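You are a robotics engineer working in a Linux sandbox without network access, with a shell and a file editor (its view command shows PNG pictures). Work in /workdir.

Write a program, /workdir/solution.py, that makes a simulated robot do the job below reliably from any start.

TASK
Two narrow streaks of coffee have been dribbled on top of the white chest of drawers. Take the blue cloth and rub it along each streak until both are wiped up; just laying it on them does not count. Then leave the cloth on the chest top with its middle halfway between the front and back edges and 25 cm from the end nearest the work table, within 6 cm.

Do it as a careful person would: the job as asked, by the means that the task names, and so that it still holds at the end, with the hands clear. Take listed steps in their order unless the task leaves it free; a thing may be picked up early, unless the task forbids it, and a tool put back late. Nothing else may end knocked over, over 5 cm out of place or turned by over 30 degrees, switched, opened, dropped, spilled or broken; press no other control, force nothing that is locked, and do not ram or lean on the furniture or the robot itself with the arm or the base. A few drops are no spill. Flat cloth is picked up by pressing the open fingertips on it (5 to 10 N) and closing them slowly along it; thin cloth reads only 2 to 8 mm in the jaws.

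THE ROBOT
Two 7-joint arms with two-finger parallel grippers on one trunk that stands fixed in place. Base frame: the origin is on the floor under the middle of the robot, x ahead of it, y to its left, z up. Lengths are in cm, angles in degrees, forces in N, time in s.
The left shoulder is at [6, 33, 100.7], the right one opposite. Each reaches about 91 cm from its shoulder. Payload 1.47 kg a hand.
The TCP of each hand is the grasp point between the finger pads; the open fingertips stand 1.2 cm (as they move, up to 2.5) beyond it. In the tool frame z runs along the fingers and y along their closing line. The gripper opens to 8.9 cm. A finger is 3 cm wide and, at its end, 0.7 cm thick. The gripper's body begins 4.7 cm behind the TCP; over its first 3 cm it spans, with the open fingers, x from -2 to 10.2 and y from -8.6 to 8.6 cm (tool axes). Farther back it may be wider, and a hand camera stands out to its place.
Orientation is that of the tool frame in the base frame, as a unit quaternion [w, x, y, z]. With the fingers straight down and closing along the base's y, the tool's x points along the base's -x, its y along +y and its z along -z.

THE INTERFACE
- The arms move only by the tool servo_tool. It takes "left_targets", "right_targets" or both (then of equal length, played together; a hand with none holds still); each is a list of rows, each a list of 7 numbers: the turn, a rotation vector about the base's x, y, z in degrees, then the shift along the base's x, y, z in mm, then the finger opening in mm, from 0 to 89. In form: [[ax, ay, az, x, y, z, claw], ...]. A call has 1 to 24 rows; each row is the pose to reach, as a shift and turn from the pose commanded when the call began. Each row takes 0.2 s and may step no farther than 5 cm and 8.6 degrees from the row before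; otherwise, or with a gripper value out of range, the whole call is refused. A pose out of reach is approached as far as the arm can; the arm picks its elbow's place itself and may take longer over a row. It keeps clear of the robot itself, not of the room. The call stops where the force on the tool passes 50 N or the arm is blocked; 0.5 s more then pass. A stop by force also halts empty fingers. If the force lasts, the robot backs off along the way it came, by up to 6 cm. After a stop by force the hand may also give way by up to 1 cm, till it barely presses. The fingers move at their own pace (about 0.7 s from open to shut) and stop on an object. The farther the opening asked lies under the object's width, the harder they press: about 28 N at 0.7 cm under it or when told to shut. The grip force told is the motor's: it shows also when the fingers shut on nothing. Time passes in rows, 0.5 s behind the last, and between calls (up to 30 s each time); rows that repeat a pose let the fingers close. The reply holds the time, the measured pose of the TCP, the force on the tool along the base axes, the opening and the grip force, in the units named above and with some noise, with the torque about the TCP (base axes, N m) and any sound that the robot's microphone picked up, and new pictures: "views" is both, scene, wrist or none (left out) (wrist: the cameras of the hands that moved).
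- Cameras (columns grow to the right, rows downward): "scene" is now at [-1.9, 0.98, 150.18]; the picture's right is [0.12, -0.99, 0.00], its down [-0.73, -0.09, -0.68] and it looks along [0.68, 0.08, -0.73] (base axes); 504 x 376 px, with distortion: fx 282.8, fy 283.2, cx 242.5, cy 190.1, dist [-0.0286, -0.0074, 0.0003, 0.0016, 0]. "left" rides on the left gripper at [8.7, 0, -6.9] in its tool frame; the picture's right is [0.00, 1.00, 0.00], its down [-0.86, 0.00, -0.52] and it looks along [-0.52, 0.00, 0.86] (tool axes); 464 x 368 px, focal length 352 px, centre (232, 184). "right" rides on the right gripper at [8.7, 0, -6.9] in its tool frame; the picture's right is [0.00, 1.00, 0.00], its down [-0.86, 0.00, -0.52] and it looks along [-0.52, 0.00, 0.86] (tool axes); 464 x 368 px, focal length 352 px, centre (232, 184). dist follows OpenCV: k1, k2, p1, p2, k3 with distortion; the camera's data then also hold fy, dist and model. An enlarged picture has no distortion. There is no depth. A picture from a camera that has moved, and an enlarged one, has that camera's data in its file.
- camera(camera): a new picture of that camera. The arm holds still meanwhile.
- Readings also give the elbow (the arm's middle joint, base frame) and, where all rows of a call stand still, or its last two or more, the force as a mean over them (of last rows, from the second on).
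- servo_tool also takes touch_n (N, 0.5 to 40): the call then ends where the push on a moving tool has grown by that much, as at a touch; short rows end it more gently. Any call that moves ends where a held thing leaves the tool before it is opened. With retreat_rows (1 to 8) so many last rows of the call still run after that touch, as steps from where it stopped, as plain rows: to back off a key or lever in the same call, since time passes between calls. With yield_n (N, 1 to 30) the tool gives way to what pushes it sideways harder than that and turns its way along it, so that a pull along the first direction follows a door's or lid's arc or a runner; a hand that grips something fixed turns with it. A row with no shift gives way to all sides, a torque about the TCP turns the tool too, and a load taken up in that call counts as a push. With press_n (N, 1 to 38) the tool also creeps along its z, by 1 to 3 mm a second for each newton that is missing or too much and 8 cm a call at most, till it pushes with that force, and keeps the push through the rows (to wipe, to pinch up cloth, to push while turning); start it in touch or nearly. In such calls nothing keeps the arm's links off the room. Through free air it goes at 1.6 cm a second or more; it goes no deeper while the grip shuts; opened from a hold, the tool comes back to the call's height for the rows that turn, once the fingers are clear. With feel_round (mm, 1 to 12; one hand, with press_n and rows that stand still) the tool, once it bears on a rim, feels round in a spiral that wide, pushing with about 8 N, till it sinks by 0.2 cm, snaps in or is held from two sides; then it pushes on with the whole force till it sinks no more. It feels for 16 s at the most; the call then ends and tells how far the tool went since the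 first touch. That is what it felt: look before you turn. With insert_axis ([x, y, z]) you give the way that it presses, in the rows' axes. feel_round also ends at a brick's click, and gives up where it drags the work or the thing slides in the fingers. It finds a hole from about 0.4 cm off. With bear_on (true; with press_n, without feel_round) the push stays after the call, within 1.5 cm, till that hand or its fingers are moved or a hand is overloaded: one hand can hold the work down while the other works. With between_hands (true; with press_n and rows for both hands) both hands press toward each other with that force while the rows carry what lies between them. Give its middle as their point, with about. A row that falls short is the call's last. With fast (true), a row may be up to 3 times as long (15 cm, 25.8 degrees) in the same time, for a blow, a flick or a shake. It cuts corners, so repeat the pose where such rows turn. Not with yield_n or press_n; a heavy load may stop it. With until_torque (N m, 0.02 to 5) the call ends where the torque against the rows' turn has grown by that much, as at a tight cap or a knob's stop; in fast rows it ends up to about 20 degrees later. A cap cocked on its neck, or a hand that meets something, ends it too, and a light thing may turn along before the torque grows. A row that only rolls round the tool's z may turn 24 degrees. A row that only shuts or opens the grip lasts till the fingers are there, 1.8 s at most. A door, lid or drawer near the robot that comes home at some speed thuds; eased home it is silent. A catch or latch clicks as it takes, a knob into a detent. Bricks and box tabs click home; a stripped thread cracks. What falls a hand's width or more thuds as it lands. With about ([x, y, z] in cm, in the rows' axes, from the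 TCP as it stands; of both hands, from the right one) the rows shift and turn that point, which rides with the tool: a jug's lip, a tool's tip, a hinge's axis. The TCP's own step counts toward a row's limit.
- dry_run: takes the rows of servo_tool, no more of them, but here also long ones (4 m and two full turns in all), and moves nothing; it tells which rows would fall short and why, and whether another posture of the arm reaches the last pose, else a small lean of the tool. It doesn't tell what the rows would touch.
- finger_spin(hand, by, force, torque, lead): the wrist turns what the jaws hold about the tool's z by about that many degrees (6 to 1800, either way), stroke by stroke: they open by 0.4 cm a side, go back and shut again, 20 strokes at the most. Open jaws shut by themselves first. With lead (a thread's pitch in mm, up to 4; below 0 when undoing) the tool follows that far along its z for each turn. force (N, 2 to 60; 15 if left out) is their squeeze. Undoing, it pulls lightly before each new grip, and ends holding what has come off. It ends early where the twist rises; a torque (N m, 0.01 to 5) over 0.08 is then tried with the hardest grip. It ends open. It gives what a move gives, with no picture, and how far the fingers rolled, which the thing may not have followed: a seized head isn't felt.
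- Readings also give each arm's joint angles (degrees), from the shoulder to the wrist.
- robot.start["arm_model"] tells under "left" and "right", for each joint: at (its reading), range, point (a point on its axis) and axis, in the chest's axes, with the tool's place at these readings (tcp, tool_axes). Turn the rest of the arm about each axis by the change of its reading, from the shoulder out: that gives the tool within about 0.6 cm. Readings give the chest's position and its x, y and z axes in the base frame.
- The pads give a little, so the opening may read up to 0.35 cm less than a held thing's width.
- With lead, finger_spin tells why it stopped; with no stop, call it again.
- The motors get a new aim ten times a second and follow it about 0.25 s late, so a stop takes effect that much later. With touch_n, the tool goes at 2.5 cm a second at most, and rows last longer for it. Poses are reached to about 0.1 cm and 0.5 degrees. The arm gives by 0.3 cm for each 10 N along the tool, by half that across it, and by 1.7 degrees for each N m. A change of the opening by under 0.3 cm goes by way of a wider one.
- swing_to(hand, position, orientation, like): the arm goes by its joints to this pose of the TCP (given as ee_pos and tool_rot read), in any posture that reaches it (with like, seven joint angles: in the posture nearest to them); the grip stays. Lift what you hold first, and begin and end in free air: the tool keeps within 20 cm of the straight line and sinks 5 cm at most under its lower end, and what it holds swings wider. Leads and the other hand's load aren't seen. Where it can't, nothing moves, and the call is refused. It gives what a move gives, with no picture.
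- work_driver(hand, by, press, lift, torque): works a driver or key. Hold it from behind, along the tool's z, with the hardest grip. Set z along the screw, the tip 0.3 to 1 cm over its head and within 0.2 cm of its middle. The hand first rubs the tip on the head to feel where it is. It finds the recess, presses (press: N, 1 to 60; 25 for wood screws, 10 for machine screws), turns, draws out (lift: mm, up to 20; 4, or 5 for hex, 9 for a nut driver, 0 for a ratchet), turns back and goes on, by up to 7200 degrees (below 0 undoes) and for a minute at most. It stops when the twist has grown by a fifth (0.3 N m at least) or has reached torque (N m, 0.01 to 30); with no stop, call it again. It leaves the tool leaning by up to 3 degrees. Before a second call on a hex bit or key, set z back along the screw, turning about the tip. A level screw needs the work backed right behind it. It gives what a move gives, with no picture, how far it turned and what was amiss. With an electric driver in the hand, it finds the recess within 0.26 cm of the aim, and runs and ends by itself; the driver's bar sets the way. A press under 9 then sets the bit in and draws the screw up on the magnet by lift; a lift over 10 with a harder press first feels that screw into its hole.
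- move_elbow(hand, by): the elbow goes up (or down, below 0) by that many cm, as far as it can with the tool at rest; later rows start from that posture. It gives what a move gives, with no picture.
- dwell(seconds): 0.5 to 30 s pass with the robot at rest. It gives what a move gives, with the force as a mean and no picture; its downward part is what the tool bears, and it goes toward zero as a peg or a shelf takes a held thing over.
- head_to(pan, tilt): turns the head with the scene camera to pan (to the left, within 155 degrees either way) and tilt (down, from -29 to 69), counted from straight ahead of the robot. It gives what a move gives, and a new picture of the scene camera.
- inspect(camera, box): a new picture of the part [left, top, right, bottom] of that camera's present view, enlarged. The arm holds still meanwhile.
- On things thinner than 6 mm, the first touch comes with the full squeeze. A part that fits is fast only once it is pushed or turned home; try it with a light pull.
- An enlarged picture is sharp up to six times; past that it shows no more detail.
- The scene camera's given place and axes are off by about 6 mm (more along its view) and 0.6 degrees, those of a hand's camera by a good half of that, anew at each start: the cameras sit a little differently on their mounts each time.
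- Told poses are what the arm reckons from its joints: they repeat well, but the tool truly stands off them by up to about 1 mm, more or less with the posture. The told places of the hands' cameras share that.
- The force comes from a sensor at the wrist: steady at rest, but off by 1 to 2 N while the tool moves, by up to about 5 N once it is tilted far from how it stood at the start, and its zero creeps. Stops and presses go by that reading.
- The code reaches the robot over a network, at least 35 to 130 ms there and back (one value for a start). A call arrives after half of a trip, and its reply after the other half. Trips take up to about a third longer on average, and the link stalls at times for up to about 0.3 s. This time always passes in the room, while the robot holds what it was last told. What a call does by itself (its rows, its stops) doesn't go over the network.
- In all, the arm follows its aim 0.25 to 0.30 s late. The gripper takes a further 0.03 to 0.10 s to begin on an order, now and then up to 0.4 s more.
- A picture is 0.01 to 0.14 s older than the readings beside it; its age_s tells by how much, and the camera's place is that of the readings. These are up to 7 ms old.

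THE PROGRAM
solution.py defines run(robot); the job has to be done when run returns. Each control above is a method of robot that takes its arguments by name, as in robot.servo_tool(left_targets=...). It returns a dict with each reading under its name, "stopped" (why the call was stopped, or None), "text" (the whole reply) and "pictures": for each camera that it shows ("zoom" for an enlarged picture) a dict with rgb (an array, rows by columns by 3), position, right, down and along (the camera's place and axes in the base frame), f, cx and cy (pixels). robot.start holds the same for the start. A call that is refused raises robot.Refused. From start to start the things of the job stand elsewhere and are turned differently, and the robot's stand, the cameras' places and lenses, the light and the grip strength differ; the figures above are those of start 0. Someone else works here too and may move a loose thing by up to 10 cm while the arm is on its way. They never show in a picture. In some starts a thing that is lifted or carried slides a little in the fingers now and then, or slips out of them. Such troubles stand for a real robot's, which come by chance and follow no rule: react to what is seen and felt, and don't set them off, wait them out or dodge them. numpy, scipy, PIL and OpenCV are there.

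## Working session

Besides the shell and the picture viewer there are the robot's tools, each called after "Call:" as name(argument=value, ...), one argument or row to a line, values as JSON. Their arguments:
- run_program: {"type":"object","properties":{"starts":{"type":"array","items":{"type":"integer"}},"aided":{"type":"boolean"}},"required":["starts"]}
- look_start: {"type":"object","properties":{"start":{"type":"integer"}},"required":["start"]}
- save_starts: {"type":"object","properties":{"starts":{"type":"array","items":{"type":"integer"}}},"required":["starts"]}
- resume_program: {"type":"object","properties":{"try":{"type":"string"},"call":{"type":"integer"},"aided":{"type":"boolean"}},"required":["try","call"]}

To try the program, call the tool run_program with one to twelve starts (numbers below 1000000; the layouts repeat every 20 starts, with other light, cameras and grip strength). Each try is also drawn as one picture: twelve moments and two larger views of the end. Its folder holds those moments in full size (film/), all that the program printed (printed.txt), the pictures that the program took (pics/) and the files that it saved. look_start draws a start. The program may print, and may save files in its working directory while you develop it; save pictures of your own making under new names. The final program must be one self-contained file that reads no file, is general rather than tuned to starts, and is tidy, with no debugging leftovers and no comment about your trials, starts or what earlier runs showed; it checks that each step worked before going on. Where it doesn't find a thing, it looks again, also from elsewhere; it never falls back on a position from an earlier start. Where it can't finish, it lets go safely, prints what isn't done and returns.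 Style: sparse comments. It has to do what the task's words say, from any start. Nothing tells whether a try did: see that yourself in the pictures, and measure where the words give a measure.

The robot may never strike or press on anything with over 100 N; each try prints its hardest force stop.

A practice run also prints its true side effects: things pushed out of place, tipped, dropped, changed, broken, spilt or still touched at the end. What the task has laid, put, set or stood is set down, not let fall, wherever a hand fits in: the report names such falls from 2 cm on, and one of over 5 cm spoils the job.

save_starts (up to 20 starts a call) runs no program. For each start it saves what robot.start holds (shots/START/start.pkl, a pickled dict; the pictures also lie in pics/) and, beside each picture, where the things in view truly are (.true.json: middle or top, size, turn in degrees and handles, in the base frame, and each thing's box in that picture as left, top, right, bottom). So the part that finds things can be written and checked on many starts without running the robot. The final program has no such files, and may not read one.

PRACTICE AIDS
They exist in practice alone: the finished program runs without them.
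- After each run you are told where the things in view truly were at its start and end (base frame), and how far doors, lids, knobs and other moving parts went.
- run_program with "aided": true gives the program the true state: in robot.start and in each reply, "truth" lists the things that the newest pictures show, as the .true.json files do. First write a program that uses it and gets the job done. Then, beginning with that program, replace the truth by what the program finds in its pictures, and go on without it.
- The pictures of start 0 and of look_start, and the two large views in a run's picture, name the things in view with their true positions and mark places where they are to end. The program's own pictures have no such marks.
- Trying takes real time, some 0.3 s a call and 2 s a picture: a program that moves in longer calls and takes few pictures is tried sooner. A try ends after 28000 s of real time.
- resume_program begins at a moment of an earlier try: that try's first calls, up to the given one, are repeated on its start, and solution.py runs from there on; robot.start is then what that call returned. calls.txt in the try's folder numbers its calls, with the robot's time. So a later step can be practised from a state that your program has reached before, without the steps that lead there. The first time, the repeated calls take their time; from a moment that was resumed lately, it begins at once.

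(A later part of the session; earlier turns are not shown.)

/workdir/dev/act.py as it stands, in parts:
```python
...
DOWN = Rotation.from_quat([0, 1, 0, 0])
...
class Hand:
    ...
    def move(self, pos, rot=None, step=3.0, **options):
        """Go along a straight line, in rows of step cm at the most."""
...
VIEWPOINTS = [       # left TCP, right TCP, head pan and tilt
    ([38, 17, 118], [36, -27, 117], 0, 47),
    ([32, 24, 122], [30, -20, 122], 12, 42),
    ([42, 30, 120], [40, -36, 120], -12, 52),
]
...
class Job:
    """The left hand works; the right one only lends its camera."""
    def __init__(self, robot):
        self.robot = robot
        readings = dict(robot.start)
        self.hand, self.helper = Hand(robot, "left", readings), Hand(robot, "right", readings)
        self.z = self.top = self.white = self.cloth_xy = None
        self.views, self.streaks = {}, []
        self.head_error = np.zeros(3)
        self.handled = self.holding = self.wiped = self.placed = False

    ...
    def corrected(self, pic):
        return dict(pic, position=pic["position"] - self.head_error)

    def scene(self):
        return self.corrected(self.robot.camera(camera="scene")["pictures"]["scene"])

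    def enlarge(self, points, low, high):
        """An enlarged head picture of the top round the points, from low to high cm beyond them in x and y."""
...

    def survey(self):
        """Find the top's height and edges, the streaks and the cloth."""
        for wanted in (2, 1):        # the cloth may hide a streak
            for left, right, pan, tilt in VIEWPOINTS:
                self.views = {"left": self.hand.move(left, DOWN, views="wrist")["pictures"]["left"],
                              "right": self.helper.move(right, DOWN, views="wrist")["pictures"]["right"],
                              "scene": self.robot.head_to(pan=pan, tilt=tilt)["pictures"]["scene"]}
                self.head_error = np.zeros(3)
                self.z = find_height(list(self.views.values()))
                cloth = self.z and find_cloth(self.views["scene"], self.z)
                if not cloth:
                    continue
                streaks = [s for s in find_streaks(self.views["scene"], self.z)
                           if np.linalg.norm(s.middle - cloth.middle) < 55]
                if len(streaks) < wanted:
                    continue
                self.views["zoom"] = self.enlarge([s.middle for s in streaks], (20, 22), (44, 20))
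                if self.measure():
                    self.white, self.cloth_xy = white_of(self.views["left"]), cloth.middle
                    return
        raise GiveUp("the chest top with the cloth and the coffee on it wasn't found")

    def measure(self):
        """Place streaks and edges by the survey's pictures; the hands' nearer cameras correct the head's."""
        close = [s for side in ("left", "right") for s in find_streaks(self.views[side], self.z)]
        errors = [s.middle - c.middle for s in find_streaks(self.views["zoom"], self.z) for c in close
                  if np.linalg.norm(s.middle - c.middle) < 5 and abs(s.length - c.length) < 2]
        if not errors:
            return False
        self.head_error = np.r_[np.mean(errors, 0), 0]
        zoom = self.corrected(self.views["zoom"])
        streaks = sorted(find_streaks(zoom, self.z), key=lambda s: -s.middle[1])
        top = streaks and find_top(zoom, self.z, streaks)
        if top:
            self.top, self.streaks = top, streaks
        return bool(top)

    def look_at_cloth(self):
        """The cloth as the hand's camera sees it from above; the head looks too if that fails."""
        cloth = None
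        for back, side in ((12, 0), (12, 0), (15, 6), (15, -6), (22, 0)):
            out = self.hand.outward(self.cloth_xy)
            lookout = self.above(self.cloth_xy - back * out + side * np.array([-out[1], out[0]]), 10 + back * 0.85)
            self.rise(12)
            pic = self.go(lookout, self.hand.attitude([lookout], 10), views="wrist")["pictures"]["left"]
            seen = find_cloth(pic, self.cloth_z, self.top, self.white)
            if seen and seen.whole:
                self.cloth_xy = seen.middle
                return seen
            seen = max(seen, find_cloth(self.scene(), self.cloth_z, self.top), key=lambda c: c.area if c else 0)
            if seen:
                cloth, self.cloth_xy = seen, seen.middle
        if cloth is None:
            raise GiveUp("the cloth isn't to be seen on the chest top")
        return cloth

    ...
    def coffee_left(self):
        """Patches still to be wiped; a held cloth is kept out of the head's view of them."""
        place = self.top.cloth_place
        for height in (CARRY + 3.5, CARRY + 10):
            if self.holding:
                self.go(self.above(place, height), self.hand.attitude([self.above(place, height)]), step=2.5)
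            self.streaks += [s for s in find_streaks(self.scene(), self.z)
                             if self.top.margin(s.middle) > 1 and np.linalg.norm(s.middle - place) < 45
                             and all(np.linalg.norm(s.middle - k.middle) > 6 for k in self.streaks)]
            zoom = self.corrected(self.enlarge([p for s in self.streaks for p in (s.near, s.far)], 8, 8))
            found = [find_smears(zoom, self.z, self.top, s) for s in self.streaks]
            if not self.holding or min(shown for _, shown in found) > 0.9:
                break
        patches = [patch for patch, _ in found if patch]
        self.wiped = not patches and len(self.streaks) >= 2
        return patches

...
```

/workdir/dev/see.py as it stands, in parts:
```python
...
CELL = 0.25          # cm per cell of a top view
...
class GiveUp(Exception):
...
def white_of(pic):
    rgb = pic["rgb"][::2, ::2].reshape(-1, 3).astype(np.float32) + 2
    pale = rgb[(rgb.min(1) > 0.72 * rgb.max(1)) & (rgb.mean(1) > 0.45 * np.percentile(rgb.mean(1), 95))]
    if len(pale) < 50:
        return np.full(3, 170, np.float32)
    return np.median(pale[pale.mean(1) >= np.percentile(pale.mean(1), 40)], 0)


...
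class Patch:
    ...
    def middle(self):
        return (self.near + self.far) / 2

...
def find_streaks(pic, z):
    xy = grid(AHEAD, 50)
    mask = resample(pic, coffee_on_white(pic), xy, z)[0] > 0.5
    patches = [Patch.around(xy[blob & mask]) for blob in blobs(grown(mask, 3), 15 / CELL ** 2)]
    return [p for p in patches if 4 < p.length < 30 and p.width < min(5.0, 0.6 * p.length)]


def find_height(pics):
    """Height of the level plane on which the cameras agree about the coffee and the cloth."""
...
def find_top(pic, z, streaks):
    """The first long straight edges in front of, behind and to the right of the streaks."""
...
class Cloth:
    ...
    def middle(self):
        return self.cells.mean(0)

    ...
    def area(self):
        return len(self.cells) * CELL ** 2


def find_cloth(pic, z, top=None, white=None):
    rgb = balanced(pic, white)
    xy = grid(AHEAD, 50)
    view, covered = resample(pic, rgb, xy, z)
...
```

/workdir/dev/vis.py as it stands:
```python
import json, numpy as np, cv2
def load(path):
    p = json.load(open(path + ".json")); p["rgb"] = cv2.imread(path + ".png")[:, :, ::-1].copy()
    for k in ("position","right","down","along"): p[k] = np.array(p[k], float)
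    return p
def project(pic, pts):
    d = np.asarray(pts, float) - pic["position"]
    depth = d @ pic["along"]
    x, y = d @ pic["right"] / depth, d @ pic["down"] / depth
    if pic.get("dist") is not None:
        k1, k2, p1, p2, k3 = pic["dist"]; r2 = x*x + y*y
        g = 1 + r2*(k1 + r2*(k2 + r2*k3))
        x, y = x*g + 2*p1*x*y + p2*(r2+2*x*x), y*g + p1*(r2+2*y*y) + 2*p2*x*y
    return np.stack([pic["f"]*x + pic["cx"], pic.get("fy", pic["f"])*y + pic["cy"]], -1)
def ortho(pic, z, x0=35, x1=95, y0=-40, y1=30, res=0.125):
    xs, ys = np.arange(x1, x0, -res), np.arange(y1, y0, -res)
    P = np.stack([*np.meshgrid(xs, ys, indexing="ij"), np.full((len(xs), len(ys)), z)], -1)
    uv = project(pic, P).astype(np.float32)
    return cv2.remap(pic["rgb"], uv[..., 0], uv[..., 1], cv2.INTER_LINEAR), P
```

View /tmp/o.png

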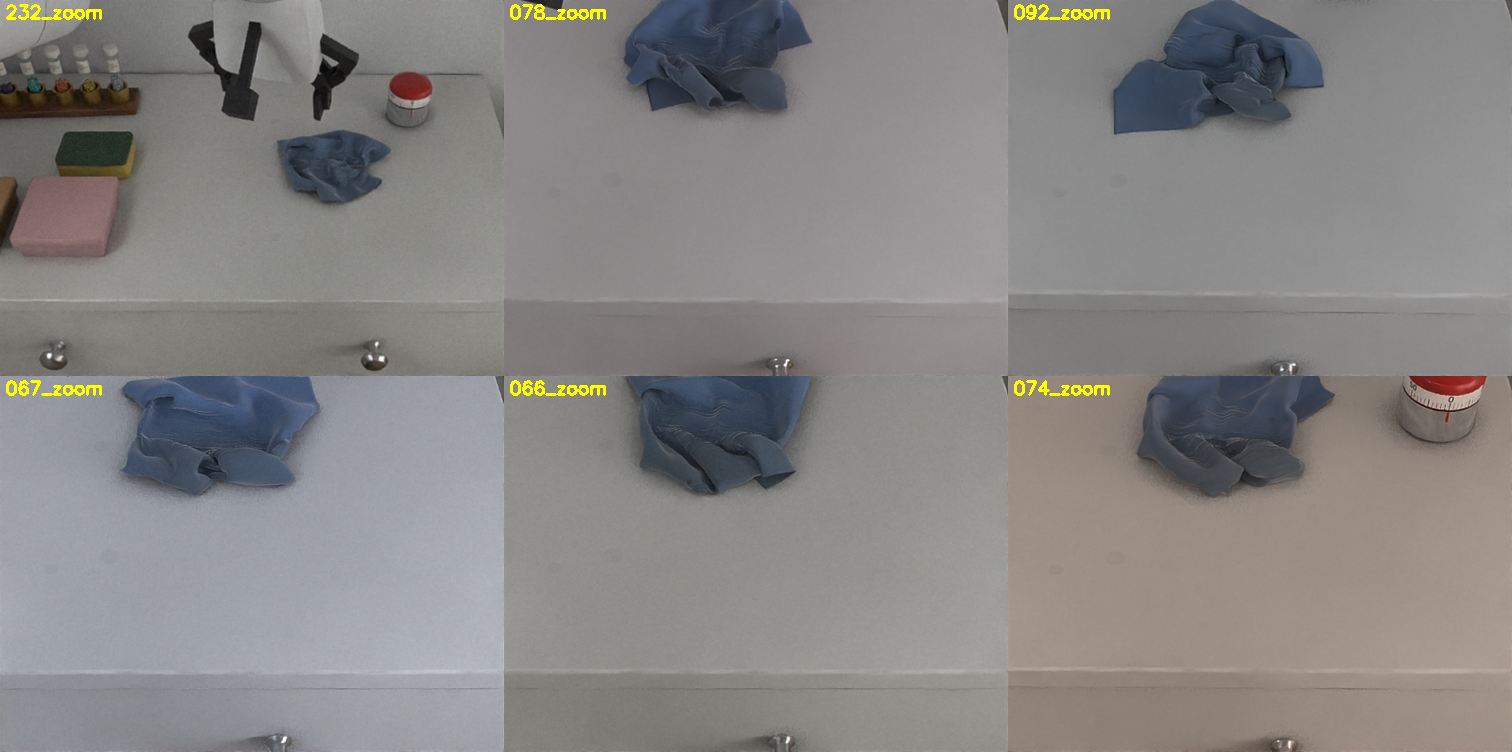

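```bash
cd /workdir; cp dev/act.py dev/act_v2.py; cp dev/see.py dev/see_v2.py; python - <<'E'
s=open('dev/act.py').read()
old=s[s.index("    def survey(self):"):s.index("    def look_at_cloth(self):")]
new='''    def survey(self):
        """Find the top's height and edges, the streaks and the cloth."""
        for wanted in (2, 1):        # the cloth may hide a streak
            for left, right, pan, tilt in VIEWPOINTS:
                self.views = {"left": self.hand.move(left, DOWN, views="wrist")["pictures"]["left"],
                              "right": self.helper.move(right, DOWN, views="wrist")["pictures"]["right"],
                              "scene": self.robot.head_to(pan=pan, tilt=tilt)["pictures"]["scene"]}
                self.head_error = np.zeros(3)
                self.z = find_height(list(self.views.values()))
                cloth = self.z and find_cloth(self.views["scene"], self.z)
                if not cloth:
                    continue
                streaks = [s for s in find_streaks(self.views["scene"], self.z) if cloth.distance(s.middle) < 45]
                if len(streaks) < wanted:
                    continue
                self.views["zoom"] = self.enlarge([s.middle for s in streaks], (20, 22), (44, 20))
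                if self.measure(wanted):
                    self.white, self.covered, self.cloth_xy = white_of(self.views["left"]), cloth, cloth.middle
                    return
        raise GiveUp("the chest top with the cloth and the coffee on it wasn't found")

    def measure(self, wanted):
        """Place the edges and the streaks on which head and hands agree; the hands' cameras correct the head's."""
        close = [s for side in ("left", "right") for s in find_streaks(self.views[side], self.z)]
        errors = [s.middle - c.middle for s in find_streaks(self.views["zoom"], self.z) for c in close
                  if np.linalg.norm(s.middle - c.middle) < 5 and abs(s.length - c.length) < 2]
        if not errors:
            return False
        self.head_error = np.r_[np.median(errors, 0), 0]
        zoom = self.corrected(self.views["zoom"])

        def disagreement(streak):
            return min(np.linalg.norm(streak.middle - c.middle) for c in close)

        streaks = [s for s in sorted(find_streaks(zoom, self.z), key=disagreement)[:2] if disagreement(s) < 2.5]
        top = len(streaks) >= wanted and find_top(zoom, self.z, streaks)
        if top:
            self.top, self.streaks = top, sorted(streaks, key=lambda s: -s.middle[1])
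        return bool(top)

'''
s=s.replace(old,new)
s=s.replace("                self.measure()\n","                self.measure(len(self.streaks))\n")
s=s.replace("self.z = self.top = self.white = self.cloth_xy = None","self.z = self.top = self.white = self.covered = self.cloth_xy = None")
old=s[s.index("            self.streaks += [s for s in find_streaks(self.scene(), self.z)"):s.index("            zoom = self.corrected(self.enlarge([p for s in self.streaks")]
new='''            if len(self.streaks) < 2:
                self.streaks += [s for s in find_streaks(self.scene(), self.z) if self.covered.distance(s.middle) < 2
                                 and np.linalg.norm(s.middle - self.streaks[0].middle) > 6][:1]
'''
s=s.replace(old,new)
s=s.replace("self.wiped = not patches and len(self.streaks) >= 2","self.wiped = not patches and len(self.streaks) == 2")
open('dev/act.py','w').write(s)
s=open('dev/see.py').read()
s=s.replace('''        return len(self.cells) * CELL ** 2

''','''        return len(self.cells) * CELL ** 2

    def distance(self, xy):
        return np.linalg.norm(self.cells - xy, axis=1).min()

''')
open('dev/see.py','w').write(s)
E
cat dev/see.py dev/act.py > /tmp/sol.py
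cat > dev/t5.py <<'E'
import sys,glob,os; sys.path.insert(0,'/tmp'); sys.path.insert(0,'dev')
from sol import *
from vis import load
np.set_printoptions(precision=1,suppress=True)
for d in sorted(glob.glob(sys.argv[1])):
    fs=[f[:-4] for f in sorted(glob.glob(d+'/pics/*.png')) if not os.path.basename(f).startswith('000')]
    v={k:load(next(f for f in fs if f.endswith(k))) for k in ('left','right','scene','zoom')}
    j=Job.__new__(Job); j.views=v; j.z=find_height([v[k] for k in ('left','right','scene')]); j.head_error=np.zeros(3)
    ok=j.measure(2)
    close={s:[c.middle for c in find_streaks(v[s],j.z)] for s in ('left','right')}
    print(d[5:],j.z,ok,j.head_error[:2],[len(c) for c in close.values()],ok and [(s.middle,round(s.length,1),round(min(np.linalg.norm(s.middle-c) for c in close['left']+close['right']),1)) for s in j.streaks], ok and j.top.cloth_place)
E
python dev/t5.py 'runs/00[567]*' 2>&1 | sed 's/array//g; s/np.float64//g'
```

```text
005_start1 85.5 False [-0.9  0.1] [0, 1] False False
005_start11 84.0 True [-0.1  0.4] [1, 1] [(([47.1,  1. ]), (10.3), (0.3)), (([ 47.3, -16. ]), (10.0), (0.2))] [58.9 -5.1]
005_start12 84.5 True [ 2.3 -0.7] [1, 1] [(([57.5,  1.2]), (11.0), (0.4)), (([ 57.5, -16.2]), (10.5), (0.3))] [69.8 -6. ]
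005_start13 85.0 True [-1.8  0.1] [1, 1] [(([57.1,  0.7]), (10.3), (0.3)), (([ 57.1, -15.9]), (9.8), (0.4))] [68.2 -4.8]
005_start15 84.0 True [0.4 0.6] [1, 1] [(([47.5,  0.9]), (10.5), (0.5)), (([ 47.6, -16.4]), (10.3), (0.2))] [59.3 -5.5]
005_start19 85.0 True [ 0.6 -0.1] [1, 1] [(([57.1,  1.2]), (10.8), (0.2)), (([ 57.4, -15.9]), (10.3), (0.3))] [69.1 -5.1]
005_start2 85.5 True [0.4 0.2] [1, 1] [(([56.5,  1.2]), (10.5), (0.2)), (([ 56.6, -15.9]), (10.3), (0.3))] [68.3 -5.1]
005_start27 83.5 True [1.1 0.2] [1, 1] [(([57.9,  2. ]), (10.8), (0.8)), (([ 58.3, -15.8]), (10.5), (0.9))] [70.2 -5.2]
005_start3 84.0 True [0.8 0.5] [1, 1] [(([57.6,  1.3]), (10.3), (0.9)), (([ 57.8, -15.7]), (10.0), (0.9))] [69.3 -5. ]
005_start4 84.0 False [0.4 0.1] [0, 1] False False
005_start5 85.5 True [ 0.3 -0.7] [1, 1] [(([51.5,  1.2]), (10.5), (0.1)), (([ 52. , -15.9]), (10.0), (0.2))] [63.5 -5.1]
005_start9 85.0 True [-0.2 -0.9] [1, 1] [(([52.1,  1. ]), (10.3), (0.5)), (([ 52.1, -15.9]), (9.8), (0.5))] [63.6 -4.9]
006_start1 85.0 True [-0.8 -0.1] [1, 2] [(([47.5, -3.8]), (10.5), (0.1)), (([ 47.8, -20.9]), (10.0), (0.2))] [59.3 -9.9]
006_start2 85.5 True [0.3 0.2] [1, 2] [(([56.7,  1.1]), (10.5), (0.1)), (([ 56.8, -15.9]), (10.0), (0.0))] [68.5 -5.1]
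006_start4 84.0 True [0.6 0.4] [1, 2] [(([52.7, -3.8]), (10.5), (0.0)), (([ 52.9, -21.2]), (10.3), (0.2))] [ 64.5 -10.3]
007_start10 85.0 True [0.1 1. ] [1, 2] [(([52.5,  0.6]), (10.5), (0.1)), (([ 52.8, -16.4]), (10.0), (0.1))] [64.4 -5.4]
007_start12 85.0 True [ 2.3 -0.5] [1, 2] [(([57.1,  1. ]), (10.8), (0.3)), (([ 57.1, -16.4]), (10.3), (0.1))] [69.4 -5.9]
007_start3 85.0 True [0.  0.5] [1, 2] [(([57.4,  1.2]), (10.3), (0.3)), (([ 57.5, -15.7]), (9.5), (0.1))] [69.1 -4.5]
007_start6 85.5 True [ 0.4 -0.5] [1, 1] [(([46.5,  1.2]), (10.5), (0.4)), (([ 46.5, -15.9]), (10.0), (0.3))] [57.9 -4.8]
007_start7 85.0 True [-0.6 -0.3] [1, 2] [(([56.6,  1. ]), (10.3), (0.0)), (([ 56.5, -15.9]), (10.0), (0.2))] [68.1 -4.9]
007_start8 84.5 True [-0.1  0.2] [1, 2] [(([52.2,  1. ]), (10.5), (0.0)), (([ 52.4, -16.2]), (10.2), (0.2))] [63.9 -5.3]
```

```bash
cd /workdir; cat dev/see.py dev/act.py dev/shim.py > solution.py; python -c "import solution"
```

```text
(no output)
```

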